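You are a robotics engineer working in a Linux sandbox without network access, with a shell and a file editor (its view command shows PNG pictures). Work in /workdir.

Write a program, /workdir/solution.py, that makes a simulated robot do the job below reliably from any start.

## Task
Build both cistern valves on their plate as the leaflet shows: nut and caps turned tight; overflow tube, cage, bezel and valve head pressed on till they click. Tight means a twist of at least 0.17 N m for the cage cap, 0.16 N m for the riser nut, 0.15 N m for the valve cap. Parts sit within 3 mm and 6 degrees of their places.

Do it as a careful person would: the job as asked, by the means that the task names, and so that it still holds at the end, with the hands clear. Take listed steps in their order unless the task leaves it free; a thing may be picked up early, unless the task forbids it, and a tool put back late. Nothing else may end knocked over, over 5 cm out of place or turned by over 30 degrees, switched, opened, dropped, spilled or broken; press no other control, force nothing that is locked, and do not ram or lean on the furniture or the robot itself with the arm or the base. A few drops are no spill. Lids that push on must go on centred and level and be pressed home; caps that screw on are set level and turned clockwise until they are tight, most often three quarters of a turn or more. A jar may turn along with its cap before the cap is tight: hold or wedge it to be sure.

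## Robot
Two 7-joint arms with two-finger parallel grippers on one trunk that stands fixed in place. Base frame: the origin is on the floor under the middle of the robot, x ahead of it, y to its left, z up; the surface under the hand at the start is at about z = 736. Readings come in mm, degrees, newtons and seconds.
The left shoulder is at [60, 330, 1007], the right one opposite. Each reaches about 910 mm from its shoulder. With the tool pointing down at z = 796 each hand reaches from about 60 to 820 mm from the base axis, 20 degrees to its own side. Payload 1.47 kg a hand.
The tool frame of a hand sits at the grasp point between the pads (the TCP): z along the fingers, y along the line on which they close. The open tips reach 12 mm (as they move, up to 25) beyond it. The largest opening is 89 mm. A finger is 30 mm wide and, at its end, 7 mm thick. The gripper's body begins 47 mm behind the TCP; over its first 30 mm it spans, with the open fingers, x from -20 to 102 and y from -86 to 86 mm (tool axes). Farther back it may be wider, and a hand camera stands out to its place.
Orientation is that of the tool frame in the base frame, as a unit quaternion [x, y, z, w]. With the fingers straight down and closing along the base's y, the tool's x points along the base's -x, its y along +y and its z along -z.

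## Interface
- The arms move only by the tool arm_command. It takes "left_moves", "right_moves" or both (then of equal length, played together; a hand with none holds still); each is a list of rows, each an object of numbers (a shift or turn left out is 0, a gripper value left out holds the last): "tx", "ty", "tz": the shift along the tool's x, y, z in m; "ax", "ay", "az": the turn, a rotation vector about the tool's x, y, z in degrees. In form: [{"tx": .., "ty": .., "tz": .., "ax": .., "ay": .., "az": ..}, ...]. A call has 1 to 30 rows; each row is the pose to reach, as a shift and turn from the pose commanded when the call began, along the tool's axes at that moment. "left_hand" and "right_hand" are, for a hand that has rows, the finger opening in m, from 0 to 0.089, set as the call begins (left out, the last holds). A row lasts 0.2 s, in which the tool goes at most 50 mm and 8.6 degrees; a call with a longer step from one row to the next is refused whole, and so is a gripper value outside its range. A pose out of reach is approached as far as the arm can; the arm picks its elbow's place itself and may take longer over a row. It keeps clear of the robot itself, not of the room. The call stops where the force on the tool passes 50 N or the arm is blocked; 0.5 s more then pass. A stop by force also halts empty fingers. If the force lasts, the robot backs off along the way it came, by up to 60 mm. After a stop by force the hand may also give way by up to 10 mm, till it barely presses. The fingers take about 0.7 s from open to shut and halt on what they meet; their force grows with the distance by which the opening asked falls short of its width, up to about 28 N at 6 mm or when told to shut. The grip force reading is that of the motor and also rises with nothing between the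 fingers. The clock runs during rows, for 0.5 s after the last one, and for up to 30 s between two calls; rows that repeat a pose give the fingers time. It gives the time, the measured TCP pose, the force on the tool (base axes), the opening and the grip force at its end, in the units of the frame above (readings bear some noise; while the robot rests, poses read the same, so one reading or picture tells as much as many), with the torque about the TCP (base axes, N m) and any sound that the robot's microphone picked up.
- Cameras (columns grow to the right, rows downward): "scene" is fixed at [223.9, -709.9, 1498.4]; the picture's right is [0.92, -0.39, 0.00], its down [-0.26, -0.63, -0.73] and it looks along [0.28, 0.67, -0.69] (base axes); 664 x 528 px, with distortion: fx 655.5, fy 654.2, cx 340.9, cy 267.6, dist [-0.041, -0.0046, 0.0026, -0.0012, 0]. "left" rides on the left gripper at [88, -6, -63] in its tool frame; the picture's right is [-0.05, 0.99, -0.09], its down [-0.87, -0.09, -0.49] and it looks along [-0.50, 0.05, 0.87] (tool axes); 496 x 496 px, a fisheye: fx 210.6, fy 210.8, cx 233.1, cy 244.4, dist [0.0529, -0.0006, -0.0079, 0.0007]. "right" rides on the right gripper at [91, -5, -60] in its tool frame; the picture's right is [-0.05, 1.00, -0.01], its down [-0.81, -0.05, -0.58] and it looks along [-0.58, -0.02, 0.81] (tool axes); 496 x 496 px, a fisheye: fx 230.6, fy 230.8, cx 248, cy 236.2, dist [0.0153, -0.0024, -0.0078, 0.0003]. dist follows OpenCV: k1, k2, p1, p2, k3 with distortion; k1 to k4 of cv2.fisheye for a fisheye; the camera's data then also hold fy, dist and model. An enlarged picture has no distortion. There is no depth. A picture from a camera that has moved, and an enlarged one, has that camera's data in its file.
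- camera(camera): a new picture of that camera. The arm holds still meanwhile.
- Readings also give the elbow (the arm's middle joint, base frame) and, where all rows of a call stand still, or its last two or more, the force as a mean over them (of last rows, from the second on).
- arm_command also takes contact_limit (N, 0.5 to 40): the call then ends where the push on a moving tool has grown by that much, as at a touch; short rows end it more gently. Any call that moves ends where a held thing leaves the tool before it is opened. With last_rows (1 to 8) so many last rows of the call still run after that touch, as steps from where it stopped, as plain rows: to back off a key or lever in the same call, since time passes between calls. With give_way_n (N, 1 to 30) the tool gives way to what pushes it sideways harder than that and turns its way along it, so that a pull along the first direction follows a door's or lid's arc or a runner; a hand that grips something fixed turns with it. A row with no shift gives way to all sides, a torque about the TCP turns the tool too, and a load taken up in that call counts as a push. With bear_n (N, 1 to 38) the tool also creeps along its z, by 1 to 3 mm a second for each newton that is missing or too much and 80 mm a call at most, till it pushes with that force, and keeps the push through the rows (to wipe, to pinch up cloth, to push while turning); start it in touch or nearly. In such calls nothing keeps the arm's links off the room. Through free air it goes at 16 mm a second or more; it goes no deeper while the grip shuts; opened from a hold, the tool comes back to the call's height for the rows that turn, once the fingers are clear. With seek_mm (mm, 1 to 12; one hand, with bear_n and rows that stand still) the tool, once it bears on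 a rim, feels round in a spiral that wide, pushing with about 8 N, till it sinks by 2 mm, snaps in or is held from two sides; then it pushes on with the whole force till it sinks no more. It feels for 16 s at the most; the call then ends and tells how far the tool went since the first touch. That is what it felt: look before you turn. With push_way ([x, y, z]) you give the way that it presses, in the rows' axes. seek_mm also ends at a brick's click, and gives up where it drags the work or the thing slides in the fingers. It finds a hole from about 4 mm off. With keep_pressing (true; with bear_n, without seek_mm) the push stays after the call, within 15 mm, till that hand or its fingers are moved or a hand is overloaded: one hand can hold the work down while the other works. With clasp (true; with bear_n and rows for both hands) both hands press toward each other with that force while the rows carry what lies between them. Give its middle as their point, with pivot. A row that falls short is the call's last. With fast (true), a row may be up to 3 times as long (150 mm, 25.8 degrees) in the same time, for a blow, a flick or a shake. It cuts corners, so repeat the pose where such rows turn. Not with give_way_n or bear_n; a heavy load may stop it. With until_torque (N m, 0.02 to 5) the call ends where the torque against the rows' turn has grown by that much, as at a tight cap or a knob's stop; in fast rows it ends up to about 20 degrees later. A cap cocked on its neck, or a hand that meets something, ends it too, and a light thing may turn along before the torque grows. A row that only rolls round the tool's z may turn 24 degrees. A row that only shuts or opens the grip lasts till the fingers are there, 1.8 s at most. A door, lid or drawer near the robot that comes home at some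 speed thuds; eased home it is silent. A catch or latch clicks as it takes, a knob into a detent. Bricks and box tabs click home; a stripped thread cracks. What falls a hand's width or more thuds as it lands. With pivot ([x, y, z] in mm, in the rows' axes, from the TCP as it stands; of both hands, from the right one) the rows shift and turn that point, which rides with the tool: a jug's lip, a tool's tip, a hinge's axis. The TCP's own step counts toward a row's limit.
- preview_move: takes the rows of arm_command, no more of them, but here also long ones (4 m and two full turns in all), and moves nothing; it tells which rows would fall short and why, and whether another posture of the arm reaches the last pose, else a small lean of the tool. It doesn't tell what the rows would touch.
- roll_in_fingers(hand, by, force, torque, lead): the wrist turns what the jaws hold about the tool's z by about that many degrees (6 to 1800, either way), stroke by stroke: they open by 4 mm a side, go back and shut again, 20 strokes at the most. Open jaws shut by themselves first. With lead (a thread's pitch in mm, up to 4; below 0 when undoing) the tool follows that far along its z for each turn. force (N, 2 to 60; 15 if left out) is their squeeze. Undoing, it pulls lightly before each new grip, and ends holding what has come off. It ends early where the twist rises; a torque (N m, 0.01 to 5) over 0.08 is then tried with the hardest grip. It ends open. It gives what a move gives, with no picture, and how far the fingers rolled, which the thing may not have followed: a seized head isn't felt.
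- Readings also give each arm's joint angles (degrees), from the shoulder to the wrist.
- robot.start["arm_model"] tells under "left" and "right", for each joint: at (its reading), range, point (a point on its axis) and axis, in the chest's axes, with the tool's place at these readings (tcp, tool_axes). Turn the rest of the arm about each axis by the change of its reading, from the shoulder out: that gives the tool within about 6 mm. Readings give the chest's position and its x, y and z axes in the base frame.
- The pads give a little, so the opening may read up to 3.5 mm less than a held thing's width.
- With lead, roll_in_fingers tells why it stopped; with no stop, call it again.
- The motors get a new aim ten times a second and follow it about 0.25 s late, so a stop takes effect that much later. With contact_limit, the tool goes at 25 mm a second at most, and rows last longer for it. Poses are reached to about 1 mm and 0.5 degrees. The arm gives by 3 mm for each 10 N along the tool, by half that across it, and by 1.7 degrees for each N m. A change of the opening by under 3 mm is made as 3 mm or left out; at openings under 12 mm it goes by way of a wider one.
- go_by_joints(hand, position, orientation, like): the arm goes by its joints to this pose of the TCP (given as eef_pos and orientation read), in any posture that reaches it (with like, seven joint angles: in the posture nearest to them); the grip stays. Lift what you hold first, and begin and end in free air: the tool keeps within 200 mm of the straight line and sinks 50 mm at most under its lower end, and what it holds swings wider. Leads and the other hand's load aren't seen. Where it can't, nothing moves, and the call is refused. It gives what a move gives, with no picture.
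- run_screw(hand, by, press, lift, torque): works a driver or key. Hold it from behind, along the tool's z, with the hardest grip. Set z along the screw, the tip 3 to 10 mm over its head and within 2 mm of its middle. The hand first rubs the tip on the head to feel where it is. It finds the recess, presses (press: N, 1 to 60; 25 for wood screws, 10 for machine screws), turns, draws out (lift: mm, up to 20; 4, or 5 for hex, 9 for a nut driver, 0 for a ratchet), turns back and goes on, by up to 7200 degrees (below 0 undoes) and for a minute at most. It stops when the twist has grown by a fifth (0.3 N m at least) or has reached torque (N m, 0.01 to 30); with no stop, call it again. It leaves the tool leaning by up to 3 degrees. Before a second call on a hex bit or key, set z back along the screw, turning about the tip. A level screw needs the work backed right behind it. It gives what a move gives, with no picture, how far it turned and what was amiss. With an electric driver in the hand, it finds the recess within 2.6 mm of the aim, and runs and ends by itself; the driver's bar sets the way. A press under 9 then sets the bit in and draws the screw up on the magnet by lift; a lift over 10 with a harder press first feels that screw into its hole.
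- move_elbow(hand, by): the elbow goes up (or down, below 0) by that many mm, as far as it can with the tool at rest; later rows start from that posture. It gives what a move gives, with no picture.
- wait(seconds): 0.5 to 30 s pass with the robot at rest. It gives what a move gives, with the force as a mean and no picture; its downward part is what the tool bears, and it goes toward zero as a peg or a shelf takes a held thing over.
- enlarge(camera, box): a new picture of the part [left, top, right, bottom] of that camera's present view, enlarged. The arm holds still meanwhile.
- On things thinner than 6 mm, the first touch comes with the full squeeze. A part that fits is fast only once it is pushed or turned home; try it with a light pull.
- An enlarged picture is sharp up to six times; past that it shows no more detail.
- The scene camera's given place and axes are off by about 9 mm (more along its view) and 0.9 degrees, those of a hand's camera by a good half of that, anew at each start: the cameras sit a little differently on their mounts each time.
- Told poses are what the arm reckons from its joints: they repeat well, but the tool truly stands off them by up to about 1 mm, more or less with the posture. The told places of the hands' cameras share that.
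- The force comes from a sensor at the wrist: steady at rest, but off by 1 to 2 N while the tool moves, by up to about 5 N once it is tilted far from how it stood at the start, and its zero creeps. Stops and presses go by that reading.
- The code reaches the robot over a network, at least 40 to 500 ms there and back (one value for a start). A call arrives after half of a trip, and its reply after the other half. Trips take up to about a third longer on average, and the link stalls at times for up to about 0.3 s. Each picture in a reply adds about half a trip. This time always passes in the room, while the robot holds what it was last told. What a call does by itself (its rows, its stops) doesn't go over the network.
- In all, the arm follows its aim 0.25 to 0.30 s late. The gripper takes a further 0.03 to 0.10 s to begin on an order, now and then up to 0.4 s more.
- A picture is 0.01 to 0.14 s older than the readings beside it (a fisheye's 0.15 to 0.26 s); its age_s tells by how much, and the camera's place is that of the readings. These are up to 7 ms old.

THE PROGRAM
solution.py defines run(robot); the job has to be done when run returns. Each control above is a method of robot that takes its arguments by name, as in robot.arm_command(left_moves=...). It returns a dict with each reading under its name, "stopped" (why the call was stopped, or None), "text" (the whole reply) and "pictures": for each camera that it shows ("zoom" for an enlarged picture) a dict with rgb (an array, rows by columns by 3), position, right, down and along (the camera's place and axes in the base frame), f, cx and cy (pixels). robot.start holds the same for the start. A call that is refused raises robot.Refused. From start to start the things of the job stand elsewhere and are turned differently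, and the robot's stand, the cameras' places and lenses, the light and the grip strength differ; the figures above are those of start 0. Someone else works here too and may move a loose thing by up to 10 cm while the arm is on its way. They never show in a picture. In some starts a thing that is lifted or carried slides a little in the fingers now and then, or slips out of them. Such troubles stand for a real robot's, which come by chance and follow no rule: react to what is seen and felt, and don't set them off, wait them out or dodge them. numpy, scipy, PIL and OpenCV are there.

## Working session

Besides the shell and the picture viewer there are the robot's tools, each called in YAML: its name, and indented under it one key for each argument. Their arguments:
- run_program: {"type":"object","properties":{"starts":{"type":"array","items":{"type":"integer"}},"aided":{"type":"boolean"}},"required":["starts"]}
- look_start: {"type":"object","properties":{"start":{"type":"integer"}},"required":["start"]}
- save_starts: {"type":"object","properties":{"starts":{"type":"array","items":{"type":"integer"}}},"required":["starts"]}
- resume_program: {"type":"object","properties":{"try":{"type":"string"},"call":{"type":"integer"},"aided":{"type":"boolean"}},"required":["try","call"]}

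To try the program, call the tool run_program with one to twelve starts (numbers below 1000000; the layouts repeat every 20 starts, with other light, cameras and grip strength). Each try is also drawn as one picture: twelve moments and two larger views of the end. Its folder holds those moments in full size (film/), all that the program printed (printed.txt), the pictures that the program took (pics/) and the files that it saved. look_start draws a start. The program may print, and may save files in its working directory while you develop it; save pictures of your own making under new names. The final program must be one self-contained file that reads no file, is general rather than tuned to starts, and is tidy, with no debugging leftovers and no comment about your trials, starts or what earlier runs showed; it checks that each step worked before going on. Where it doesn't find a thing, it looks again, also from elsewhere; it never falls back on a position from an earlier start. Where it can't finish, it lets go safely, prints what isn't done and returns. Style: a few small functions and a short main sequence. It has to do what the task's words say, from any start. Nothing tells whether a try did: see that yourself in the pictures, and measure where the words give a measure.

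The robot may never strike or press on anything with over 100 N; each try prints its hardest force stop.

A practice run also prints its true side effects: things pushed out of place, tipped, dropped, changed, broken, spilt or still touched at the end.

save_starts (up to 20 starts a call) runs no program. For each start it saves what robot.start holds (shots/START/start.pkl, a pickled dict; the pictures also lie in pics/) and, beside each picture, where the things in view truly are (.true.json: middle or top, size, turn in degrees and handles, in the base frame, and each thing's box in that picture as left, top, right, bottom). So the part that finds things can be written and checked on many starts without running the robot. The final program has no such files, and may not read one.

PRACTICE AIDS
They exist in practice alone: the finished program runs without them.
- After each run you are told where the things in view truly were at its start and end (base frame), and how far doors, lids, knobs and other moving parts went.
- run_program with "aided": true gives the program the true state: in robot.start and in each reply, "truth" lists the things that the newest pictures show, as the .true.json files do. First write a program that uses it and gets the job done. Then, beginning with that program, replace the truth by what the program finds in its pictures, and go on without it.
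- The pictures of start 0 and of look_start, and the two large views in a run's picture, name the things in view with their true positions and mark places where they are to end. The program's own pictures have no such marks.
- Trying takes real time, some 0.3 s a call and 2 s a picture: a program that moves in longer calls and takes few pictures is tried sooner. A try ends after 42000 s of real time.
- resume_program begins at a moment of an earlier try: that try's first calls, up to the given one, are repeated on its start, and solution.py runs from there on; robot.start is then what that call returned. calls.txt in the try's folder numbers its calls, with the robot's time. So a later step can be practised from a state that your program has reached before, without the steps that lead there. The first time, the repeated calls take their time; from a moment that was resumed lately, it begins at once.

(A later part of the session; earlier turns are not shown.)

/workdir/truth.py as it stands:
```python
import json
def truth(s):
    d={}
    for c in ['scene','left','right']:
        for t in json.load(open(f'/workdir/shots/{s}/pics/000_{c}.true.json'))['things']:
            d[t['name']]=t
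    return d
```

```bash
cd /workdir; cat src/6_*.py; cat dev/hooks.py dev/m_a.py dev/m_b.py dev/m_d.py
```

```text
# ---------------------------------------------------------------- choosing poses

def effort(arm, hand, points):
    """How awkward a pose is, for the arm's limits and for nearby things; infinite if it won't do."""
    slack, roll = min(arm.slack(hand), arm.slack(hand.moved(40 * UP)), arm.leeway(hand)), arm.attitude(hand)[2]
    if slack < 2 or abs(roll) > 145 or arm.bend(hand) < 20:
        return np.inf
    gap = min(arm.gap(hand, points), hand.back(25).gap(points))
    return 120 / gap + 40 / slack + (roll / 90) ** 2 if gap > 0.5 else np.inf


def nearest(arms, body):
    return min(arms, key=lambda arm: norm(arm.shoulder - body.foot))


def easiest(arm, hands, points, across=np.zeros(3)):
    """The least awkward of the poses, if it can be with the fingers closing across the given line."""
    cost, hand = min(((effort(arm, hand, points) + 8 * abs(hand.axes[:, 1] @ across), hand) for hand in hands), key=first)
    if cost == np.inf:
        raise Trouble(f"no room for the {arm.name} hand")
    return hand


def carried(hand, body, goal, angle=0):
    """Where the hand is once the body in it is at the goal, turned by the angle about the vertical."""
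    rotation = turn(angle * UP) @ turn(swing(body.axis, goal.axis))
    return hand.moved(goal.middle - rotation @ body.middle, rotation)


def best_carry(arm, hand, body, goal, points):
    """The least awkward way to have the body at the goal: (effort, hand)."""
    hands = [carried(hand, body, goal, angle) for angle in range(0, 360, 15)]
    return min(((effort(arm, hand.opened(10), points), hand) for hand in hands), key=first)


def grip_on(body, depth, angle, lean=0, shift=(0, 0, 0)):
    """The hand with its fingers on the body and their tips that far from its top or upper end, then shifted."""
    end = body.reversed if body.axis[2] < -0.9 else body
    axes = frame(end.axis, UP + [0.01, 0, 0]) @ pointing_down(angle, lean)
    tips = end.top - depth * end.axis + axes @ shift
    heights = np.arange(0, body.shape.height, 0.4)
    x, _, z = ((body.foot + np.outer(heights * body.scale, body.axis) - tips) @ axes).T
    between = heights[(abs(x) < 15) & (z < 0)]
    width = 2 * body.scale * body.shape.radius_between(*between[[0, -1]]) if len(between) > 5 else 0
    return Hand(tips, axes, width).back(fingertip(width))


def grips(body, hold):
    """Ways to take a part: (cost, the fingers' lean against its axis, the hand with its fingers on it)."""
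    if body.upright:
        depth, shifts, leans = hold * body.scale, ((0, 0), (7, 0), (-7, 0)), (0, 10, 20, 30, 38, -15, -25)
    elif body.standing:
        depth, shifts, leans = body.height - 2, ((0, 0), (6, 0), (12, 0), (-13, 2)), (-37, 30, 45, 53, 59)
    else:
        depth, shifts = min(body.height / 2, 35), ((0, 10), (0, 0), (-4, 0), (4, 0))
        leans = (-45, -37, -30, -55, -75, -90, -105, -120, 60, 75, 90, 105, 120, 135)
    for angle, lean, (side, bite) in itertools.product(range(0, 360, 10), leans, shifts):
        hand = grip_on(body, depth, angle, lean, (side, 0, bite))
        bite -= max(0, body.lowest + 2.3 - hand.lowest) / max(0.5, -hand.axes[2, 2])
        if hand.axes[2, 2] < -0.5 and bite > (3 - depth if body.standing else -4):
            yield 2 * abs(side) - bite, lean, grip_on(body, depth, angle, lean, (side, 0, bite))


def next_rest(hand, body):
    """How a part held like this is best left at the origin: upright or about to fall so, else on its side."""
    across, upright = unit(hand.axes[:, 1] * FLAT), Body(body.name, np.zeros(3), UP, body.scale)
    tilted = (upright.spun(way * tilt * across).lowered_to(0) for tilt in (0, 15, 30, 45, 60, 70) for way in (1, -1))
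    for goal in itertools.chain(itertools.takewhile(lambda goal: goal.rights_itself, tilted),
                                lying(body.name, body.scale, bearing(across) + np.array([90, -90]))):
        pose = carried(hand, body, goal)
        drop, lean = (20, 74) if body.name in RUBBER else (1 if goal.rights_itself else 8, 61)
        if pose.lowest > -drop and norm(swing(-UP, pose.axes[:, 2])) < lean and goal.axis @ body.axis > -0.9:
            return goal
    return body.moved(-body.middle).lowered_to(0)


def choose_grip(arms, bench, step, place):
    """The arm, its hand's pose and how much wider to open it, to get the part to the place with few changes of grip."""
    body, points = bench.loose[step.name], bench.obstacles(step.name)
    points = points[norm(points - body.middle) < 350]
    over, options = Hand(place, pointing_down(0), 0), []
    for cost, lean, hand in grips(body, step.hold):
        cost += 100 * sum(norm(hand.at - other.at) < 50 and np.vdot(hand.axes, other.axes) > 2.7 for other in bench.failed)
        if not body.upright:
            cost += 10 * hand.axes[2, 2] + 30 * abs(hand.axes[2, 1]) + 70 * norm(next_rest(hand, body).axis - UP)
        rooms = [(room, extra) for room, extra in ((22, 0), (14, 2), (7, 12)) if hand.width and
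                 (body.upright or all(hand.opened(room).back(way).gap(body.skin) > 2 for way in range(0, 60, 10)))]
        for arm, (room, extra) in itertools.product(arms, rooms):
            if body.upright and (lean or arm.slack(over) < 12):
                extra += 80 + abs(lean)
            options.append((cost + extra + effort(arm, hand.opened(room), points), arm, hand, room))
    cost, *choice = min(options, key=first, default=[np.inf])
    return choice if cost < np.inf else None


def entry(bench, home):
    """How far above its home a part is clear of everything on its valve."""
    return max(other.top[2] for other in bench.stack(home)) - home.foot[2]


# ---------------------------------------------------------------- handling

def two_views(arm, bench, body, hover):
    """Pictures of a body from the hover pose, where the arm then is, and from straight above it."""
    travel(arm, bench, hover.moved((body.middle - hover.at - hover.axes @ arm.eye) * FLAT), stay_high=True)
    above = arm.look(body)
    travel(arm, bench, hover)
    return [arm.look(body), above]


def other_poses(body, views):
    """The likeliest other ways in which a fallen part may lie at its place."""
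    if body.long:
        return slopes(body.reversed)
    poses = [pose.moved(body.middle - pose.middle) for pose in rests(body.name, body.scale, True)]
    found = sorted((search(pose, views, around(7, 9, 1.4)) for pose in poses), key=first, reverse=True)
    return [pose for rank, (_, pose) in enumerate(found) if rank < 6 or pose.plumb]


def measure(arm, bench, body, hover):
    """Where exactly a loose part is, and after a fall how it lies."""
    views = two_views(arm, bench, body, hover)
    poses = slopes(body) + (other_poses(body, views) if body.name in bench.fallen else [])
    fits = [locate(pose, views, around(9, 0 if pose.plumb else 6), (2, 2, 2), leeway(pose)[1]) for pose in poses]
    match, seen = max(fits, key=lambda found: found[0] + 0.06 * found[1].upright + 0.06 * found[1].plumb)
    print('  measure',body.name,arm.name,'%.2f col %.1f'%(match,views[0].off_colour(seen)),(seen.foot-body.foot)@frame(UP,views[0].axes[:,0]))
    if match < 0.35 or views[0].off_colour(seen) > 5 or fit(seen, views[:1], (0, 0, 0))[0] < 0.25:
        bench.misses.append(body)
        raise Trouble(f"the {body.name} is not where it was")
    return seen


def close_on(arm, body, width):
    """Shuts the fingers on a part; on rubber only so far that it keeps its shape."""
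    soft, (least, most) = body.name in RUBBER, RUBBER.get(body.name, (-2.5, 4) if body.upright else (-8, 8))
    for slack in np.arange(10 if soft else 1) / 20:
        arm.grip(soft * (width - (least + most) / 2 - 0.3))
        print('  close',body.name,'%.1f %.1f'%(width,arm.hand.width-width))
        if least - slack < width - arm.hand.width < most + slack:
            break
        arm.grip(max(width, arm.hand.width) + 4)
    else:
        raise Trouble(f"the fingers missed the {body.name}")
    arm.holds(body)
    arm.held = replace(arm.held, foot=arm.held.foot * [1, 0, 1], axis=unit(arm.held.axis * [1, 0, 1]))
    if soft:
        arm.flattens(width)


def pick(arm, bench, body, hand, room):
    """Takes a loose part, unless it turns out to lie another way or slides; tells whether it did."""
    away = 25 + (body.skin[:, 2].max() - hand.lowest if body.standing else 35)
    bench.loose[body.name] = seen = measure(arm, bench, body, hand.opened(room).back(away))
    if seen.axis @ body.axis < 0.98:
        return False
    hand = carried(hand, body, seen)
    low = replace(hand, width=2 * body.radius).opened(room)
    low = low.moved((seen.foot[2] - low.lowest) * UP)
    if seen.upright and seen.plumb and body.top[2] < bench.level + 50 and low.gap(bench.obstacles(body.name)) > 3:
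        arm.go(hand.back(away), width=low.width)
        rise = arm.touch(low, 6)
        seen = seen.moved(rise)
        print('  TOUCH',body.name,arm.name,'%.2f'%rise[2],'table %.2f'%(seen.foot[2]-bench.level))
        arm.go(hand.moved(rise))
    else:
        arm.go(hand.back(away - 15))
        arm.centre_on(seen.middle)
        if arm.feel(arm.aim.back(15 - away), 4, 3) and norm(arm.hand.at - hand.at) > 8:
            arm.go(hand.back(away))
            raise Trouble(f"something is in the way to the {body.name}")
    arm.centre_on(seen.middle)
    close_on(arm, seen, hand.width)
    del bench.loose[body.name]
    return lift(arm, bench)


def lift(arm, bench):
    """Lifts the gripped part; tells whether it is held well, and else puts it back."""
    hand, body = arm.hand, arm.load
    arm.go(arm.aim.moved(30 * UP))
    in_place = sees_load(arm)
    if not (in_place or arm.gripping):
        raise Trouble(f"the {body.name} did not come along")
    if arm.hand.width < hand.width - 3 or body.upright and not in_place:
        let_down(arm, bench, hand)
    return bool(arm.held)


def sees_load(arm):
    """Measures how the part sits in the fingers; tells whether it is there."""
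    view = arm.look(arm.load)
    view.riders = [arm.hand]
    slides = np.outer(np.arange(-35 if arm.gripping else -10, 10, 0.5), UP)
    match, seen = locate(arm.load, [view], slides, (1, 0.7, 0.7), 1)
    print('  LOAD',seen.name,arm.name,'%.2f'%match,(seen.foot-arm.load.foot)@frame(UP,view.axes[:,0]))
    if match > 0.35:
        arm.holds(seen)
    return match > 0.35 and not arm.shut


def release(arm, rise):
    body, arm.held = replace(arm.load, squash=(0, 0, 0)), None
    arm.grip(arm.hand.width + 9 + np.mean(RUBBER.get(body.name, 0)))
    arm.go(arm.aim.back(rise))
    return body


def choose_spot(arm, bench, helper):
    """The hand's pose that leaves its part where the helper can take it, well in from the table's edge."""
    body, points = arm.load, bench.obstacles()
    tree, rest = cKDTree(points[:, :2]), next_rest(arm.hand, body)
    far = sum(np.maximum(0, abs(norm((bench.spots - a.shoulder) * FLAT) - 520) - 90) for a in (arm, helper))
    edges = ConvexHull(bench.spots[:, :2]).equations
    inset = -(bench.spots[:, :2] @ edges[:, :2].T + edges[:, 2]).max(1)
    room = np.minimum(tree.query(bench.spots[:, :2])[0], 100) + 0.3 * np.minimum(inset, 170)
    best = np.inf, None
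    for count, spot in enumerate(bench.spots[np.argsort(far - room + 0.05 * norm(bench.spots - body.middle))]):
        near = points[norm(points - spot) < 400]
        for angle in range(0, 360, 20):
            hand = carried(arm.hand, body, rest.moved(spot), angle)
            cost, goal = effort(arm, hand.opened(10), near), arm.held.moved(hand.at, hand.axes)
            if cost < best[0]:
                ways = [(way, 0) for way in range(0, 360, 60)] if rest.rights_itself else [(0, -37)]
                cost += min(effort(helper, grip_on(goal, goal.height / 3, *way).opened(14), near) for way in ways)
                best = min(best, (cost + 200 / max(0.1, tree.query(goal.skin[:, :2])[0].min() - 8), hand), key=first)
        if best[0] < 8 + count / 2:
            return best[1]
    raise Trouble(f"no room to set the {body.name} down")


def let_down(arm, bench, hand):
    """Feels down to about that pose and leaves the held part on the table."""
    if not arm.feel(hand.moved(10 * UP), 4, 4):
        arm.feel(hand.moved(-8 * UP), 3, 1)
    body = release(arm, 75)
    bench.loose[body.name] = (replace(body, axis=UP) if body.rights_itself else body).lowered_to(bench.level)


def set_down(arm, bench, helper):
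    hand = choose_spot(arm, bench, helper)
    hand = hand.moved(max(0, bench.level - hand.lowest) * UP)
    travel(arm, bench, hand.moved(35 * UP))
    let_down(arm, bench, hand)


def free_hands(arms, bench):
    """Opens the hands; one that carries a part sets it down first."""
    for arm in arms:
        if arm.gripping and not arm.held:
            arm.grip(arm.hand.width + 16)
        elif arm.held and (sees_load(arm) or arm.gripping):
            set_down(arm, bench, arm)
        arm.held = None


def make_room(arms, bench, body):
    """Sets aside a part that lies close beside the body."""
    gaps = [(cKDTree(body.skin).query(bench.loose[step.name].skin)[0].min(), step)
            for step in LEAFLET if step.name in bench.loose and step.name != body.name]
    for gap, step in sorted(gaps, key=first):
        if gap < 30 and (grip := choose_grip(arms, bench, step, body.top)):
            bench.fallen.add(step.name)
            try:
                if arm := take(arms, bench, step, *grip):
                    set_down(arm, bench, arm)
            except Trouble:
                free_hands(arms, bench)
                look_for(arms, bench, step.name, body.middle)
            return
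    bench.misses.append(body)
    raise Trouble(f"no way to take the {body.name}")


def take(arms, bench, step, arm, hand, room):
    """Has the arm take the part with that grip; gives the arm if it then holds it."""
    make_way(arms, arm, bench)
    bench.failed.append(hand)  # until it has gone without trouble
    taken = pick(arm, bench, bench.loose[step.name], hand, room)
    bench.failed.pop()
    return taken and arm


def fetch(arms, bench, step):
    """Gets the part into the fingers of an arm that can fit it, upright and taken from above."""
    home = bench.home(step)
    for _ in range(6):
        if not (grip := choose_grip(arms, bench, step, home.top + entry(bench, home) * UP)):
            make_room(arms, bench, bench.loose[step.name])
        elif arm := take(arms, bench, step, *grip):
            if arm.held.axis[2] < -0.99 and approach(arm, bench, home)[0] < np.inf:
                return arm
            set_down(arm, bench, nearest(arms, home))
    raise Trouble(f"the {step.name} could not be brought to its valve")


def approach(arm, bench, home):
    """The hand's pose with the part at home, by a way that the arm can go: (effort, hand)."""
    cost, hand = best_carry(arm, arm.hand, arm.load, home, bench.beside(home))
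    return cost if arm.slack(hand.moved((entry(bench, home) + 20) * UP)) > 0 else np.inf, hand

# ======================= dev hooks
import pickle, time, traceback, io, sys
np.set_printoptions(precision=2,suppress=True,linewidth=200)
class Spy:
    def __init__(s,robot,n=0): s.r=robot; s.start=robot.start; s.Refused=robot.Refused; s.n=n; s.clock=0; s.loud=s.quiet=False
    def __getattr__(s,name):
        f=getattr(s.r,name)
        def call(**kw):
            r=f(**kw); s.n+=1; s.clock=r.get('clock',s.clock); s.last=r
            if name=='go_by_joints': print('  #%d untwist'%s.n,kw['hand'],r[kw['hand']+'_joint angles'],r['stopped'])
            if 'out of reach' in r.get('text',''): print('  #%d'%s.n,[l[:5]+l[57:] for l in r['text'].split('\n') if 'out of reach' in l],r['left_joint angles' if 'left_moves' in kw else 'right_joint angles'])
            if name in('arm_command','roll_in_fingers','wait') and (r['stopped'] or r.get('heard') or not s.quiet and not any(f.name in('screw','release') for f in traceback.extract_stack())):
                a=kw.get('hand') or ('left' if 'left_moves' in kw else 'right' if 'right_moves' in kw else s.a); s.a=a
                o={k:(round(v,4) if isinstance(v,float) else v) for k,v in kw.items() if not k.endswith('_moves') and k not in('pivot','push_way')}
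                extra={k:v for k,v in r.items() if not k.startswith(('left','right','chest','stopped')) and k not in('text','pictures','clock','truth','stops so far')}
                if extra or s.loud or (o and 'contact_limit' not in o and len(kw.get(a+'_moves',[]))<2) or r['stopped'] or 'sound' in r['text']:
                    extra={k:v for k,v in r.items() if not k.startswith(('left','right','chest')) and k not in('text','pictures','clock','truth','stops so far') and not k.startswith('stopped')}
                    print(f'  #{s.n} {s.clock:.0f}s',name[:4],a[0],o,len(kw.get(a+'_moves',[])),r[a+'_eef_pos'],'F',r[a+'_force'],'M',r[a+'_moment'],'w',r[a+'_grip_width'],r[a+'_grip_force'],(r['stopped'] or '')[:75],extra or '')
            return r
        return call
class Rec:
    def append(s,o):
        with open('rec.seq','ab') as h: Pk(h).dump(o)
REC=Rec(); CLS={c.__name__:c for c in (Body,Hand,View,Bench,Step,Stencil)}
class Pk(pickle.Pickler):
    def persistent_id(s,o): return o.__name__ if isinstance(o,type) and o.__name__ in CLS else None
class Unpk(pickle.Unpickler):
    def persistent_load(s,n): return CLS[n]
def dump(o,f):
    with open(f,'wb') as h: Pk(h).dump(o)
def undump(f): return Unpk(open(f,'rb')).load()
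def bs(b): return f'{b.name} {b.foot} ax{np.degrees(b.axis[:2]) if b.upright else b.axis} s{b.scale:.3f}'
def wrapf(owner,name,after):
    g=owner if isinstance(owner,dict) else None
    f=g[name] if g else getattr(owner,name)
    def w(*a,**k):
        r=f(*a,**k); after(r,*a,**k); return r
    if g: g[name]=w
    else: setattr(owner,name,w)
def _enl(v,arm,*a):
    v.n=arm.robot.n; REC.append(('view',v.n,replace(v,image=cv2.imencode('.png',arm.robot.last['pictures']['zoom']['rgb'])[1]),arm.name,arm.robot.last.get('truth')))
def _ov(v,arm,level): v.n=-arm.robot.n; REC.append(('mosaic',v.n,level))
def _fit(r,body,views,*a,**k):
    if all(v.n>0 for v in views):
        REC.append(('fit',[v.n for v in views],body,r,a,k))
        if sys._getframe(2).f_code.co_name not in('locate','measure'): print('  fit',[v.n for v in views],f'{r[0]:.2f}',bs(r[1]))
def _stock(r,bench,views,*a,**k):
    REC.append(('stock',[v.n for v in views],dict(bench.__dict__,loose=dict(bench.loose),fitted=dict(bench.fitted),first_views=[])))
    dump([replace(v,image=cv2.imencode('.png',np.nan_to_num(np.clip(v.image*64,1,65000)).astype('u2'))[1],directions=None) for v in views],'first.pkl')
    print('stock',len(bench.loose),'level %.1f scale %.3f'%(bench.level,bench.scale),'; '.join(f'{b.name} {b.middle.round()}' for b in bench.loose.values()))
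def _find(r,bench,name,views,least):
    REC.append(('stock',[v.n for v in views],dict(bench.__dict__,loose=dict(bench.loose),fitted=dict(bench.fitted),first_views=[])))
    print('find',len(views),bs(bench.loose[name]) if name in bench.loose else None)
def hook():
    G=globals()
    wrapf(Arm,'enlarge',_enl); wrapf(Arm,'overview',_ov); wrapf(G,'fit',_fit); wrapf(Bench,'take_stock',_stock); wrapf(Bench,'find',_find)
    _p=Arm.press
    def press(arm,*a):
        z=[]; f=arm.follow
        def fo(*a,**k):
            r=f(*a,**k); z.append('%.1f:%.0f(%.0f,%.0f)%s'%(arm.hand.at[2]%100,arm.force[2],*((arm.strain-S)@O)[:2],arm.reply.get('heard',''))); REC.append(('press',arm.robot.n,arm.name,p,a,(arm.aim.at-arm.hand.at)@O,(arm.hand.at-p)@O,(arm.force-F)@O,(arm.strain-S)@O)); return r
        arm.follow=fo; p=arm.hand.at; S=arm.strain; F=arm.force; O=frame(UP,p-arm.shoulder)
        try: return _p(arm,*a)
        finally: del arm.follow; print('  press #%d'%arm.robot.n,np.array(a),' '.join(z),'drift',(arm.hand.at-p)[:2])
    Arm.press=press
    _l=lower
    def low(arm,hand,*a):
        z=[]; f=arm.follow; F=arm.force
        def fo(*a,**k):
            r=f(*a,**k); e=arm.hand.at-hand.at; z.append('%.1f<%.1f>%.0f(%.0f)'%(e[2],norm(e[:2]),(arm.force-F)[2],norm((arm.force-F)[:2]))); return r
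        arm.follow=fo
        try: return _l(arm,hand,*a)
        finally: del arm.follow; print('  lower #%d'%arm.robot.n,np.array(a),' '.join(z).replace('-0(','0(').replace('0(0)',''),'end',((arm.hand.at-hand.at)@hand.axes)[:2])
    G['lower']=low
    wrapf(G,'locate',lambda r,b,vs,*a:(REC.append(('locate',[v.n for v in vs],b,r,a)),print('  fit loc',[v.n for v in vs],'%.2f'%r[0],bs(r[1]),r[1].foot-b.foot)))
    wrapf(G,'calibrate',lambda r,arm,*a:print('cal',arm.name,arm.mount,bs(r)))
    wrapf(G,'inspect',lambda r,arm,bench,step,*a:tru(arm.robot,bench,step.name))
    wrapf(G,'choose_spot',lambda r,arm,*a:print(' spot',r.at,arm.attitude(r)))
    wrapf(Arm,'seek',lambda r,arm:print('  seek',r,arm.hand.at))
    wrapf(G,'feel_table',lambda r,arm,b:print('datum',arm.name,arm.datum,arm.hand.at))
    wrapf(G,'choose_grip',lambda r,arms,b,st,*a:print(' grip',r[0].name,r[1].at,r[0].attitude(r[1]),'w %.1f'%r[1].width,r[2],st.name) if r else print(' NOGRIP',bs(b.loose[st.name])))
    wrapf(G,'sees_load',lambda r,arm,*a:print('  held',arm.held.foot,np.degrees(arm.held.axis[:2]),[((arm.load.middle-x['centre']).round(1).tolist(),x.get('tilt')) for x in arm.robot.last.get('truth') or [] if x['name']==arm.held.name],'q',arm.reply[arm.name+'_joint angles']))
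def save(robot,arms,bench,tag):
    F,bench.first_views=bench.first_views,[]
    dump((robot.n,[{k:v for k,v in a.__dict__.items() if k not in('robot','reply')} for a in arms],bench),f'state{robot.n}.pkl'); bench.first_views=F
    print(f'== {tag} at call {robot.n}, {robot.clock:.0f}s',flush=True)
def begin(robot,state=None):
    hook(); robot=Spy(robot)
    if state is None:
        arms,bench=[Arm(robot,'left'),Arm(robot,'right')],Bench(); get_ready(arms,bench)
    else:
        robot.n,ds,bench=undump(state); arms=[]; bench.hands=[]; bench.__dict__={**Bench().__dict__,**bench.__dict__}
        import os
        if os.path.exists(f:=os.path.dirname(state)+'/first.pkl'):
            for v in undump(f):
                im=cv2.imdecode(v.image,-1).astype('f')/64; im[im==0]=np.nan; bench.first_views.append(replace(v,image=im))
        r=robot.start if 'left_eef_pos' in robot.start and 'right_eef_pos' in robot.start else None
        if r is None: robot.a='left'; r=robot.wait(seconds=.5)
        for d in ds:
            a=Arm.__new__(Arm); a.__dict__.update(d); a.robot=robot; a.read(r); arms.append(a)
    return robot,arms,bench

def tru(robot,bench,name):
    for x in robot.last.get('truth') or []:
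        if x['name']==name: print(' TRUE',name,x['centre'],'yaw',x.get('yaw'),'tilt',x.get('tilt'),'levels',(np.array(x['foot_top_z'])-bench.level)/bench.scale-10)
STATE=None; N=19
def run(robot):
    arms=None
    try:
        robot,arms,bench=begin(robot,STATE)
        for step in LEAFLET[:N]:
            if step.name in bench.fitted: continue
            save(robot,arms,bench,step.name)
            install(arms,bench,step)
        save(robot,arms,bench,'end')
    except Exception:
        traceback.print_exc(file=sys.stdout)
    try:
        free_hands(arms,bench); make_way(arms,None,bench)
    except Exception:
        traceback.print_exc(file=sys.stdout)
    print(' '*4000)
STATE='/workdir/runs/080_start70/state1026.pkl'; N=12
def run(robot):
    arms=None
    try:
        robot,arms,bench=begin(robot,STATE)
        for step in LEAFLET[:N]:
            if step.name in bench.fitted: continue
            save(robot,arms,bench,step.name)
            install(arms,bench,step)
        save(robot,arms,bench,'end')
    except Exception:
        traceback.print_exc(file=sys.stdout)
    try:
        free_hands(arms,bench); make_way(arms,None,bench)
    except Exception:
        traceback.print_exc(file=sys.stdout)
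    print(' '*4000)
# practice harness: the fingers are opened on purpose during some carries, to exercise the recovery code
STATE=None; N=19; P=0.7
def run(robot):
    arms=None
    try:
        rng=np.random.default_rng(int(robot.start['pictures']['scene']['rgb'].sum())%100000)
        robot,arms,bench=begin(robot,STATE); robot.quiet=True
        due=[None]; _f=Arm.follow
        def follow(arm,poses,width=None,**k):
            if due[0] is not None and arm.held and sys._getframe(1).f_code.co_name=='travel' and len(poses)>3:
                due[0]-=1
                if due[0]<0:
                    due[0]=None; n=int(rng.integers(1,len(poses)-1))
                    if _f(arm,poses[:n]): return True
                    print('  TESTDROP',bs(arm.load),'height %.0f'%(arm.load.lowest-bench.level))
                    held,arm.held=arm.held,None
                    _f(arm,arm.path(*poses[n:n+2]),arm.hand.width+14); arm.grip(0); arm.held=held
                    arm.reply['stopped']='test drop'
                    return True
            return _f(arm,poses,width,**k)
        Arm.follow=follow
        for step in LEAFLET[:N]:
            if step.name in bench.fitted: continue
            save(robot,arms,bench,step.name)
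            due[0]=(int(rng.integers(0,2)) if step.name in bench.loose and not bench.loose[step.name].upright else 0) if rng.random()<P else None
            try: install(arms,bench,step)
            except Trouble as t:
                print('Stopped',t); free_hands(arms,bench); bench.loose.pop(step.name,None)
                if any(s.post==step.name for s in LEAFLET) or step.name in('cone washer','riser nut','half flush float','float spacer','float stop'):
                    for s in LEAFLET[LEAFLET.index(step)+1:N]:
                        if s.name in bench.loose: loose_test(robot,arms,bench,replace(s,post='inlet',level=60),due)
                    break
                bench.fitted[step.name]=bench.home(step)
        save(robot,arms,bench,'end')
    except Exception:
        traceback.print_exc(file=sys.stdout)
    try:
        free_hands(arms,bench); make_way(arms,None,bench)
    except Exception:
        traceback.print_exc(file=sys.stdout)
    print(' '*4000)
def loose_test(robot,arms,bench,step,due):
    save(robot,arms,bench,step.name); due[0]=0
    for tries in range(7):
        try:
            if tries: find_again(arms,bench,step,min(tries,2))
            arm=fetch(arms,bench,step); home=bench.home(step)
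            if due[0] is not None: travel(arm,bench,approach(arm,bench,home)[1].moved(20*UP))
            due[0]=None
            return set_down(arm,bench,arm)
        except (Trouble,robot.Refused) as t: print(f"At the {step.name}: {t}.")
    print('Stopped',step.name); free_hands(arms,bench); bench.loose.pop(step.name,None)
```

```bash
cd /workdir; for d in runs/088_*; do echo == $d; grep -A6 "washer w" $d/printed.txt | cut -c1-260 | head -24; done | head -150
```

```text
== runs/088_start124
== runs/088_start126
 washer w 31.2 of 30.8 [ -0.26  -1.07 -12.61]
  fit loc [169] 0.45 cone washer [548.48   4.81 804.16] ax[-0.25  0.09] s1.071 [-0.39  0.27  5.61]
  LOAD cone washer right 0.45 [-0.46 -0.12  5.61]
  held [ 0.1   0.   21.81] [-0.18 -0.12] [([-0.5, -1.2, -2.8], 9)] q [47.2, 32.9, -15.3, 96.2, 10.3, 52.4, -11.6]
 spot [ 651.97 -366.04  761.01] [0.12 0.18 3.  ]
  #174 246s arm_ r {'contact_limit': 3} 19 [653.2, -365.2, 768.4] F [0.2, 0.1, 0.4] M [-0.01, 0.02, 0.0] w 31.2 16.7 stopped in row 13 (right hand): the force on the tool changed by as much as 
At the cone washer: the cone washer caught on the inlet.
--
 washer w 26.4 of 30.8 [ -2.79   0.95 -11.76]
  fit loc [229] 0.32 cone washer [546.42   6.44 805.94] ax[-0.17  0.12] s1.071 [ 0.18 -0.13  7.41]
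  LOAD cone washer right 0.32 [0.21 0.08 7.41]
  held [-0.55  0.31 27.73] [-0.23 -0.04] [([-2.8, 1.6, 24.6], 0)] q [40.6, 32.2, -6.9, 96.1, 4.6, 52.1, 1.3]
 spot [ 652.7  -365.82  766.94] [ 0.07  0.22 -5.94]
  #234 323s arm_ r {'contact_limit': 3} 19 [653.0, -364.7, 768.4] F [-0.4, 0.2, 0.8] M [-0.04, -0.03, 0.0] w 26.4 0.1 stopped in row 16 (right hand): the force on the tool changed by as much as 
At the cone washer: the cone washer caught on the inlet.
== runs/088_start130
 washer w 27.3 of 28.3 [ -0.54   0.29 -11.78]
  fit loc [174] 0.45 cone washer [ 458.14 -185.39  794.69] ax[ 0.18 -0.28] s0.982 [ 0.1  -0.15 -0.06]
  LOAD cone washer left 0.45 [ 0.01  0.19 -0.06]
  held [ 0.13 -0.2  27.18] [0.53 0.2 ] [([-0.9, -0.4, 6.4], 6)] q [45.7, 44.9, 9.3, 77.5, -7.4, 57.9, 5.9]
  lower #193 [-40.91   0.   -36.91] 2.7<0.1> 2.1<0.4> 0.5<0.9> 0.2<0.0> -0.9<0.2> -2.1<0.2> -3.1<0.1> -3.9<0.0>-1(0) -34.1<0.4> -35.0<0.3> -36.1<0.2> -36.8<0.3> -37.7<0.9> -37.7<0.4>2(1) -37.9<0.4>4(1) end [ 0.25 -0.28]
  press #201 [ 14.   797.99] 0.8:6(-0,-0) 0.8:7(-0,-0) 0.7:10(0,-0) 0.7:12(-0,-0) 0.6:15(-1,0) 0.5:17(-1,-0) 0.5:20(-1,0) 1.0:1(0,1) drift [-1.   1.1]
  fit loc [205] 0.77 cone washer [ 458.49 -185.24  768.75] ax[-1.01  0.23] s0.982 [-0.09  0.29 -0.88]
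== runs/088_start131
 washer w 29.2 of 29.4 [  0.48   0.16 -11.76]
  fit loc [168] 0.66 cone washer [ 623.68 -155.15  801.04] ax[-0.16 -0.4 ] s1.020 [-0.32  0.25  4.91]
  LOAD cone washer right 0.66 [-0.36 -0.19  4.91]
  held [-0.24 -0.67 23.  ] [-0.02  0.01] [([-0.3, -1.2, 6.9], 1)] q [13.4, 32.5, 4.4, 97.7, -2.7, 49.6, -5.8]
  lower #185 [-42.36   0.   -38.36] 2.1<0.5> 1.2<0.8> 0.5<0.5>1(0) -0.8<0.8>0(1) -1.4<0.4> -2.5<0.6> -3.5<0.6> -4.3<0.6>0(1) -35.8<0.8> -36.9<0.4> -37.8<0.8> -38.4<0.1>1(0) -38.5<0.3>3(1) end [0.03 0.25]
  press #192 [ 14.   798.18] 1.9:5(0,1) 1.8:9(-1,1) 1.7:11(-1,1) 1.7:13(-1,-0) 1.7:16(-1,0) 1.3:17(-1,1) 2.0:3(-1,-0) drift [0.3 0.4]
  fit loc [196] 0.77 cone washer [ 624.21 -155.09  769.08] ax[0.13 0.09] s1.020 [ 0.69  0.46 -0.46]
== runs/088_start132
 washer w 27.7 of 28.6 [ -1.02   1.61 -15.72]
  fit loc [223] 0.58 cone washer [478.64 -38.63 792.15] ax[ 0.37 -0.51] s0.993 [ 0.2  -0.09  2.58]
  LOAD cone washer left 0.58 [-0.05  0.21  2.58]
  held [-1.1  -0.09 26.48] [0.81 0.14] [([-2.3, 1.3, -3.1], 1)] q [-0.7, 38.4, 49.2, 104.4, -35.8, 53.8, 29.7]
  lower #240 [-41.34   0.   -37.34] 2.6<0.8> 1.5<0.3> 0.3<0.2> -0.6<0.5> -1.3<0.3> -1.7<0.7> -3.0<0.3> -4.0<0.3> -35.2<0.3> -36.2<0.4> -36.5<0.5>2(0) -36.6<0.4>2(1) -36.7<0.3>4(1) end [-0.24  0.1 ]
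  press #246 [ 14.   796.41] 1.0:8(-0,1) 0.9:10(1,1) 0.8:14(-0,1) 0.8:16(-1,1) 0.5:19(-0,1) 0.9:3(0,0) drift [-0.5  0.2]
  fit loc [250] 0.78 cone washer [479.22 -39.72 767.41] ax[-0.73 -0.28] s0.993 [-0.25  0.44 -0.55]
== runs/088_start133
 washer w 27.9 of 28.6 [ -0.12  -0.51 -12.19]
  fit loc [245] 0.53 cone washer [564.62  40.96 796.11] ax[-0.16  0.21] s0.993 [ 0.27 -0.02  1.73]
  LOAD cone washer left 0.53 [-0.15  0.23  1.73]
  held [-0.3   0.17 25.13] [-0.18 -0.23] [([-0.4, -1.0, -1.1], 7)] q [21.5, 31.0, 9.7, 99.8, -6.7, 49.6, -0.8]
  lower #263 [-41.34   0.   -37.34] 2.1<0.2>0(1) 1.5<0.6>0(1) 0.3<0.6>1(1) -0.3<0.6>0(1) -0.3<0.4>0(1) -1.7<0.5> -2.7<0.6> -3.4<1.1>1(0) -35.1<0.5>1(0) -36.0<0.8>0(1) -36.7<0.5>1(0) -36.8<0.5>1(0) -37.6<0.3>1(0) -37.7<0.3>3(0) end [-0.23  0.17]
  press #270 [ 14.   797.67] 1.1:5(-0,-0) 1.1:7(1,0) 1.0:10(1,-0) 0.9:13(-0,-0) 0.9:16(-0,-1) 0.9:18(-0,0) 1.4:2(1,-0) drift [-0.5  0. ]
  fit loc [274] 0.76 cone washer [565.24  41.23 768.26] ax[0.26 0.9 ] s0.993 [ 0.78 -0.26 -0.97]
== runs/088_start134
== runs/088_start135
== runs/088_start136
 washer w 30.4 of 31.2 [  0.42  -0.18 -11.98]
  fit loc [203] 0.57 cone washer [ 557.44 -166.24  800.05] ax[0.24 0.4 ] s1.084 [-0.08 -0.14  0.07]
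  LOAD cone washer right 0.57 [ 0.12 -0.1   0.07]
  held [ 6.43 -0.   26.89] [ 0.57 -0.41] [([-0.5, -0.2, 2.1], 2)] q [19.1, 19.5, -0.8, 116.8, 0.6, 43.4, 2.9]
  #221 328s arm_ r {'contact_limit': 3} 1 [556.7, -165.9, 802.0] F [-0.2, 0.1, 0.3] M [-0.03, -0.02, 0.0] w 24.8 0.1 stopped in row 1 (right hand): the force on the tool changed by as much as  
  lower #221 [-44.76   0.   -40.76] 2.8<0.1> 1.5<0.2> 0.5<0.2> 0.5<0.2> -0.5<0.2> -1.7<0.1> -2.8<1.2> -3.6<0.3> -38.4<0.4> -39.2<0.4> -40.0<0.1> -41.2<0.4> -41.2<0.5>0(1) -41.4<0.4> end [ 0.05 -0.37]
  press #227 [ 14.   800.28] 3.4:3(-1,-0) 3.4:7(-1,-1) 3.3:10(-0,-1) 3.0:12(-1,-1) 3.0:16(-1,0) 3.6:3(-0,-0) drift [1.1 0.8]
== runs/088_start137
 washer w 31.4 of 31.2 [ -0.12   0.19 -11.96]
  fit loc [168] 0.46 cone washer [521.66 -20.87 799.95] ax[-0.17  0.06] s1.084 [ 0.13  0.43 -0.02]
  LOAD cone washer left 0.46 [-0.42 -0.15 -0.02]
  held [-0.85  0.27 27.27] [-0.14 -0.19] [([-0.4, 0.1, -12.0], 7)] q [7.8, 34.3, 35.3, 98.6, -23.8, 54.7, 12.4]
  lower #187 [-44.75   0.   -40.75] 2.0<0.3> 1.1<0.9> 1.1<0.5> -0.7<0.5> -0.3<0.7> -1.5<1.0> -2.5<0.5> -3.8<0.4> -38.6<0.2> -39.4<0.3> -39.5<0.2> -40.5<0.1> -41.5<1.1> -41.5<0.8>2(1) -41.6<0.6>3(2) end [-0.54  0.18]
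  press #194 [ 14.   800.27] 3.4:6(0,0) 3.3:9(1,1) 3.3:12(-0,-0) 3.2:14(-1,0) 3.1:17(-1,0) 3.1:20(-1,-0) 3.6:1(0,1) drift [-0.4  0.8]
  fit loc [198] 0.74 cone washer [521.56 -21.33 770.26] ax[-0.35  0.52] s1.084 [-0.09  0.17 -0.93]
```

```bash
cd /workdir; cat runs/087_start126/printed.txt | cut -c1-300 | head -60; sed -n 125,185p runs/086_start126/calls.txt | cut -c1-220; ls runs/088_start126 runs/087_start126; cat dev/rec.py dev/wash.py dev/case.py; nproc; free -g; df -h /workdir
```

```text
{'stopped': None, 'clock': 229.9, 'right_eef_pos': [549.1, 5.5, 832.2], 'right_orientation': [0.938, 0.346, 0.004, 0.0], 'right_force': [-1.7, -0.1, 11.1], 'right_moment': [-0.01, 0.04, 0.0], 'right_grip_width': 30.4, 'right_grip_force': 15.3, 'right_joint angles': [44.1, 32.1, -11.5, 96.5, 7.5, 51.
[{'name': 'cone washer', 'centre': [551.0, 7.0, 814.0], 'size': [31.0, 31.0, 8.0], 'yaw': 22.0, 'tilt': 33, 'foot_top_z': [802.0, 827.0]}]
125 174.1 s arm_command
126 176.6 s arm_command
127 181.0 s arm_command
128 181.9 s arm_command
129 182.8 s arm_command
130 187.7 s arm_command
131 189.8 s arm_command
132 190.0 s enlarge
133 191.6 s arm_command
134 192.9 s arm_command
135 193.1 s enlarge
136 194.7 s arm_command
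137 196.5 s arm_command
138 199.2 s arm_command
139 200.1 s arm_command
140 201.0 s arm_command
141 202.3 s arm_command
142 203.6 s arm_command
143 204.9 s arm_command
144 205.0 s enlarge
145 207.8 s arm_command
146 209.1 s arm_command
147 209.2 s enlarge
148 211.2 s arm_command
149 212.5 s arm_command
150 212.7 s enlarge
151 213.0 s enlarge
152 214.4 s arm_command
153 215.3 s arm_command
154 216.2 s arm_command
155 217.2 s arm_command
156 218.1 s arm_command
157 219.0 s arm_command
158 219.8 s arm_command
159 220.9 s arm_command
160 221.8 s arm_command
161 223.1 s arm_command
162 224.6 s arm_command
163 225.5 s arm_command
164 226.3 s arm_command
165 227.2 s arm_command
166 228.1 s arm_command
167 229.1 s arm_command
168 229.9 s arm_command
169 231.3 s arm_command
170 232.3 s arm_command
171 233.6 s arm_command
172 237.1 s arm_command
173 238.4 s arm_command
174 239.7 s arm_command
175 240.6 s arm_command
176 241.5 s arm_command
177 242.4 s arm_command
178 243.2 s arm_command
179 244.2 s arm_command
180 245.1 s arm_command
181 245.9 s arm_command
182 247.2 s arm_command
183 248.1 s arm_command
184 249.0 s arm_command
185 249.9 s arm_command
runs/087_start126:
calls.txt
film.png
printed.txt
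solution.py

runs/088_start126:
calls.txt
film
film.png
pics
printed.txt
rec.seq
solution.py
state1024.pkl
state1230.pkl
state129.pkl
state1312.pkl
state1621.pkl
state1735.pkl
state1771.pkl
state2260.pkl
state2347.pkl
state2492.pkl
state2579.pkl
state2786.pkl
state2827.pkl
state2880.pkl
state3150.pkl
state3410.pkl
state3474.pkl
state540.pkl
state594.pkl
state849.pkl
# usage: python dev/rec.py RUN first last [size] [cols]
exec(open('/workdir/dev/off0.py').read())
exec(open('/workdir/dev/hooks.py').read())
def load(run):
    f=glob.glob(f'/workdir/runs/{run}/rec.*')[0]; V={}; R=[]
    if f.endswith('pkl'): R=undump(f)
    else:
        h=open(f,'rb')
        while h.peek(1): R.append(Unpk(h).load())
    for r in R:
        if r[0]=='view': V[r[1]]=r
    def view(n):
        v=V[n][2]; w=replace(v,image=cv2.GaussianBlur(cv2.imdecode(v.image,1).astype('f'),(0,0),.8),directions=None); w.n=n; w.arm=V[n][3]; return w
    return R,view
if __name__=='__main__' and len(sys.argv)>3:
    R,view=load(sys.argv[1]); a,b=int(sys.argv[2]),int(sys.argv[3]); size=int(sys.argv[4]) if len(sys.argv)>4 else 300
    best={}
    for r in R:
        if r[0]=='fit':
            for n in r[1]:
                k=(n,r[2].name)
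                if a<=n<=b and (k not in best or r[3][0]>best[k][3][0]+.04): best[k]=r
    ims=[show(view(n),[r[3][1]],size=size,others=(r[4][2] if len(r[4])>2 else ()),text=f'{n} {nm} {r[3][0]:.2f}') for (n,nm),r in sorted(best.items())]
    cv2.imwrite('/tmp/r.png',tile(ims,int(sys.argv[5]) if len(sys.argv)>5 else 4))
import re,glob,sys
rows=[]
for f in sorted(sum((glob.glob(f'runs/{a}*/printed.txt') for a in sys.argv[1:]),[])):
    m=re.search(r'== cone washer at.*?(?=\n== |\Z)',open(f).read(),re.S)
    if not m: continue
    for part in m[0].split('\n grip ')[1:]:
        c=re.findall(r'(?:w (\S+) (\S+) [^\n]*\n)?  close cone washer (\S+) (?:\S+ )?(\S+)\n',part)
        if not c: continue
        res='DROP' if re.search('slipped|come along|stopped on its way',part) else ''
        p=re.search(r'put_on cone washer \[ *(\S+) +(\S+) +(\S+) *\] low \S+ rise (\S+)',part)
        if p: res+='in%.0f'%(float(p[4])-float(p[3]))+('p' if re.search(r'press[^\n]*\n put_on',part) else '')
        if 'not on its valve' in part: res+=' OFF'
        if 'too high' in part: res+=' HIGH'
        rows.append((-float(c[-1][3]),c[-1][1],res,f[5:8]+'.'+f[14:16].strip('/')))
print('; '.join('%.1f/%s %s'%r[:3]+(' '+r[3] if not re.fullmatch(r'in1\dp?',r[2]) else '') for r in sorted(rows)))
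import sys; ARGS=sys.argv[1:]; sys.argv=sys.argv[:1]
exec(open('/workdir/dev/rec.py').read())
def thaw(v):
    im=cv2.imdecode(v.image,-1).astype('f')/64; im[im==0]=np.nan
    return replace(v,image=im,directions=None)
def case(tag):
    s,n=tag.split('.'); c=undump(glob.glob(f'/tmp/cases/*_start{s}_{int(n):04d}.pkl')[0]); c['views']=[thaw(v) for v in c['views']]
    b=Bench(); b.__dict__.update(c['bench']); c['b']=b; return c
def first_of(s):
    d,V=undump(glob.glob(f'/tmp/cases/*_start{s}_first.pkl')[0]); return d,[thaw(v) for v in V]
2
               total        used        free      shared  buff/cache   available
Mem:               3           0           3           0           0           3
Swap:              0           0           0
Filesystem      Size  Used Avail Use% Mounted on
/dev/vda        252G   16G   67G  19% /
```

```bash
cd /workdir; python dev/wash.py 07 08 | fold -w 220; for d in runs/088_start126 runs/088_start131; do grep -B6 "washer w" $d/printed.txt | cut -c1-330 | head -24; done; cat dev/off0.py dev/m_x.py
```

```text
2.0/1.5 in13p; 2.1/1.9 in12p; 2.2/1.2 DROP 072.25; 2.3/0.9 DROP 072.50; 2.3/1.7 in12; 2.4/1.2 DROP 072.53; 2.4/1.3 in12; 2.4/1.4 DROP 072.53; 2.4/1.6 in15p; 2.4/1.8 DROP 072.53; 2.4/2.1 DROP 072.53; 2.4/2.3 DROP 072.53; 
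2.5/0.9 in12; 2.5/1.0 in13; 2.5/1.5 DROP 072.25; 2.5/1.7 in12; 2.5/2.0 DROP 072.25; 2.6/1.3 in11; 2.6/1.4 in12p; 2.7/1.4 in12; 2.8/0.9 DROP 072.53; 2.8/1.6  072.53; 3.1/  088.13; 3.1/2.8 in12p; 3.2/2.4 in12p; 3.2/2.9 in1
6p; 3.3/2.0 in12p; 3.3/2.2 in12; 3.3/2.3 in12p; 3.3/2.4 in12; 3.3/3.0 in12p; 3.4/  088.13; 3.4/  088.13; 3.4/1.2 DROP 077.55; 3.4/1.5 in15p; 3.4/2.0 in12p; 3.4/2.4 in11p; 3.4/2.6 in13; 3.5/  088.13; 3.5/  088.13; 3.5/  0
88.13; 3.5/  088.13; 3.5/  088.13; 3.5/1.8  088.13; 3.5/2.0 in11p; 3.5/2.2 in12; 3.5/2.5 in11p; 3.5/2.8 in12p; 3.6/  088.12; 3.6/  088.12; 3.6/1.8 in12p; 3.6/2.1 in12p; 3.6/2.2 in12; 3.6/2.5 in12; 3.6/2.5 in13p; 3.6/2.6 
in12p; 3.6/2.8 in12; 3.6/3.6 in12; 3.7/  088.12; 3.7/1.5 in13p; 3.7/1.6 in12; 3.7/2.3 in13p; 3.7/2.7 in12p; 3.7/2.8 in12; 3.7/3.1 in12; 3.7/3.3 in11p; 3.8/  088.13; 3.8/ DROP 088.13; 3.8/1.1 in11p; 3.8/2.2 in12p; 3.8/2.2
 in8p 080.72; 3.8/2.4 in12p; 3.8/2.6 in12p; 3.8/3.4 in12; 3.8/3.7 in12; 3.9/  088.13; 3.9/  088.13; 3.9/  088.13; 3.9/1.3 in12; 3.9/1.7 in12; 3.9/2.2 in12; 3.9/2.4 in11p; 4.0/2.2 in12p; 4.1/2.4 in12p; 4.2/2.1 in12; 4.2/2
.4 in12; 4.5/3.7 in17p; 4.6/3.4 in12p; 4.6/3.6 in14p; 4.7/3.4 in12p; 4.7/4.3 in11p
  fit loc [151] 0.79 cone washer [549.29   5.29 831.65] ax[-0.13  0.16] s1.071 [ 0.33 -0.52 -0.31]
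  LOAD cone washer right 0.79 [ 0.61 -0.1  -0.31]
  held [ 0.23  0.44 27.41] [-0.07  0.01] [([-0.7, -0.7, -4.3], 0)] q [47.9, 30.5, -16.3, 94.1, 9.6, 56.8, -11.0]
  #161 225s arm_ r {'contact_limit': 3} 3 [548.4, 6.5, 837.8] F [-0.1, 0.1, 0.4] M [-0.01, -0.01, 0.01] w 27.6 2.5 stopped in row 2 (right hand): the force on the tool changed by as much as  
  lower #161 [28.26 40.26] 42.3<0.3> 41.5<0.9> 41.7<0.2> 40.5<0.2> 39.4<0.3> 39.1<0.5>1(0) 37.9<0.5>1(1) 37.0<0.5>2(1) 35.4<0.7> end [-0.28 -0.66]
  press #168 [ 10.   826.58] 34.0:2(-0,1) 30.9:0(0,-0) 29.2:1(0,-1) 27.5:1(0,-1) 27.2:2(2,-1) 25.5:1(1,-1) 26.0:-1(1,0) drift [ 0.3 -1.4]
 washer w 31.2 of 30.8 [ -0.26  -1.07 -12.61]
--
  LOAD cone washer right 0.79 [ 0.19 -0.44  0.03]
  held [-0.55  0.31 27.73] [-0.23 -0.04] [([-0.2, -0.8, -4.9], 0)] q [40.7, 29.7, -7.5, 94.3, 4.4, 56.4, 1.2]
  #221 301s arm_ r {'contact_limit': 3} 1 [549.3, 6.5, 840.3] F [-0.5, 1.0, 0.6] M [-0.04, -0.02, 0.0] w 27.6 3.7 stopped in row 1 (right hand): the force on the tool changed by as much as  
  lower #221 [28.26 40.26] 42.4<0.3> 41.4<0.3> 40.5<0.3>0(1) 40.0<0.4>1(1) 39.8<0.6>1(1) 38.5<0.5>0(1) end [-0.55 -0.24]
  #223 303s arm_ r {} 1 [548.9, 4.8, 836.9] F [-0.2, 0.2, 0.4] M [-0.03, -0.03, 0.0] w 26.4 0.1 stopped in row 1 (right hand): the held thing left the tool; the commanded  
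  press #228 [ 10.   826.02] 36.2:1(-0,1) 33.0:0(0,-1) 30.5:0(-0,-1) 28.5:0(-0,-1) 26.4:0(-0,-1) 26.3:0(-0,-1) drift [-2.4  1. ]
 washer w 26.4 of 30.8 [ -2.79   0.95 -11.76]
  fit loc [152] 0.78 cone washer [ 623.4  -155.    828.63] ax[ 0.1  -0.12] s1.020 [-0.03  0.13 -0.39]
  LOAD cone washer right 0.78 [-0.13  0.03 -0.39]
  held [-0.08 -0.28 27.9 ] [ 0.33 -0.13] [([0.4, -1.0, 5.5], 0)] q [13.4, 29.7, 4.6, 96.4, -2.4, 53.7, -5.9]
  #162 244s arm_ r {'contact_limit': 3} 3 [623.5, -155.1, 825.6] F [0.1, -0.5, -0.2] M [0.07, 0.0, -0.01] w 28.8 10.3 stopped in row 3 (right hand): the force on the tool changed by as much as  
  lower #162 [26.36 38.36] 40.7<0.6> 40.0<0.5> 38.7<0.7> 37.9<0.3> 37.5<0.2>2(0) 36.3<0.1>1(0) 35.0<0.7>1(0) 34.5<0.4>1(0) 34.1<0.1> end [ 0.13 -0.11]
  press #167 [ 10.  823.8] 29.6:0(1,0) 27.2:0(0,0) 24.9:0(1,0) 23.8:0(0,0) 24.0:0(0,0) drift [0.6 0.1]
 washer w 29.2 of 29.4 [  0.48   0.16 -11.76]
# offline: load the old survey data as Views
import sys,glob,pickle; sys.path.insert(0,'/workdir')
for f in sorted(glob.glob('/workdir/src/[0-9]_*.py')): exec(compile(open(f).read(),f,'exec'))
from truth import truth
import time
def old_views(s,level=740):
    o=pickle.load(open(glob.glob(f'/workdir/runs/0[01][09]_start{s}/survey.pkl')[0],'rb'))
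    for d in o[:-1]:
        h=Hand(d['tp'],d['tR'],88.)
        yield mosaic([View(cv2.GaussianBlur(p['rgb'].astype('f'),(0,0),.8),np.array(p['position']),camera_axes(p),p['f'],np.array([p['cx'],p['cy']])-.5,h) for p in d['tiles']],level)
def old_case(s):
    z,sc,res=pickle.load(open('/workdir/dev/oldcal.pkl','rb'))[s]
    V=list(old_views(s))
    for i,v in enumerate(V):
        x=res[i//4]; v.eye=v.eye+x[:3]; v.axes=turn(x[3:])@v.axes; v.hand=v.hand.moved(x[:3])
    return z,sc,V
sys.path.insert(0,'/workdir/dev'); from view import tile
import warnings; warnings.simplefilter('ignore')
np.set_printoptions(precision=2,suppress=True,linewidth=200)
def show(v,bodies,at=None,rad=None,size=300,others=(),text=''):
    """crop of the view with outlines"""
    if at is None: c=np.array(v.image.shape[1::-1])/2-.5; h=c.max()
    else: c=v.project(at); h=rad*v.focal/((at-v.eye)@v.axes[:,2])
    k=size/2/h; M=np.array([[k,0,size/2-k*c[0]],[0,k,size/2-k*c[1]]])
    im=cv2.warpAffine(np.nan_to_num(v.image),M,(size,size),flags=cv2.INTER_CUBIC)
    im=np.ascontiguousarray((255*(np.clip(im,0,255)/255)**.7).astype('u1')[...,::-1])
    for b in bodies:
        P,T,w=v.outline(b,others,32)
        for u,r in zip(v.project(P)@M[:,:2].T+M[:,2],w): cv2.circle(im,tuple((u*16).astype(int)),10,(0,255,0) if r==1 else (255,0,255),-1,cv2.LINE_AA,4)
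    cv2.putText(im,text,(2,12),0,.42,(0,0,0),3); cv2.putText(im,text,(2,12),0,.42,(255,255,255),1)
    return im
STATE='/workdir/runs/072_start53/state128.pkl'
def run(robot):
    try:
        robot,arms,bench=begin(robot,STATE); robot.quiet=True
        step=LEAFLET[0]
        def T():
            r=robot.camera(camera=arm.name)
            return next((np.array(x['centre']),x.get('tilt'),x.get('yaw')) for x in r['truth'] if x['name']==step.name)
        arm,hand,room=choose_grip(arms,bench,step); make_way(arms,arm,bench)
        body=bench.loose[step.name]
        seen=measure(arm,bench,body,hand.opened(room).back(35)); off=seen.foot-T()[0]
        hand=carried(hand,body,seen); low=hand.opened(22); low=low.moved((seen.foot[2]-low.lowest)*UP)
        rise=arm.touch(low,6); hand=hand.moved(rise); base=seen.moved(rise).foot
        arm.go(hand.back(30))
        for rep in range(3):
          for dz in (0,-1.6):
            for by in (2.7,3.7,4.7):
                p,t,y=T()
                h=hand.moved((p+off-base)*FLAT+dz*UP)
                arm.go(h.back(12),h,width=50); arm.centre_on(h.at)
                arm.grip(hand.width-by); sq=hand.width-arm.hand.width; gf=arm.reply[arm.name+'_grip_force']; tip=arm.hand.lowest-base[2]
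                arm.go(h.back(30)); a=T(); sq2=hand.width-arm.hand.width
                arm.go(h.back(20).moved(heading(0)*40),h.back(50),h.back(20).moved(heading(90)*40),h.back(30)); b=T()
                print('RES by %.1f sq %.1f %.1f F %.1f tip %.1f yaw %.0f t%d'%(by,sq,sq2,gf,tip,y,t),a[0][2]-p[2],a[1],b[0][2]-p[2],b[1])
                arm.go(h.back(1)); arm.grip(50); arm.go(h.back(30))
    except Exception:
        traceback.print_exc(file=sys.stdout)
    print(' '*4000)
```

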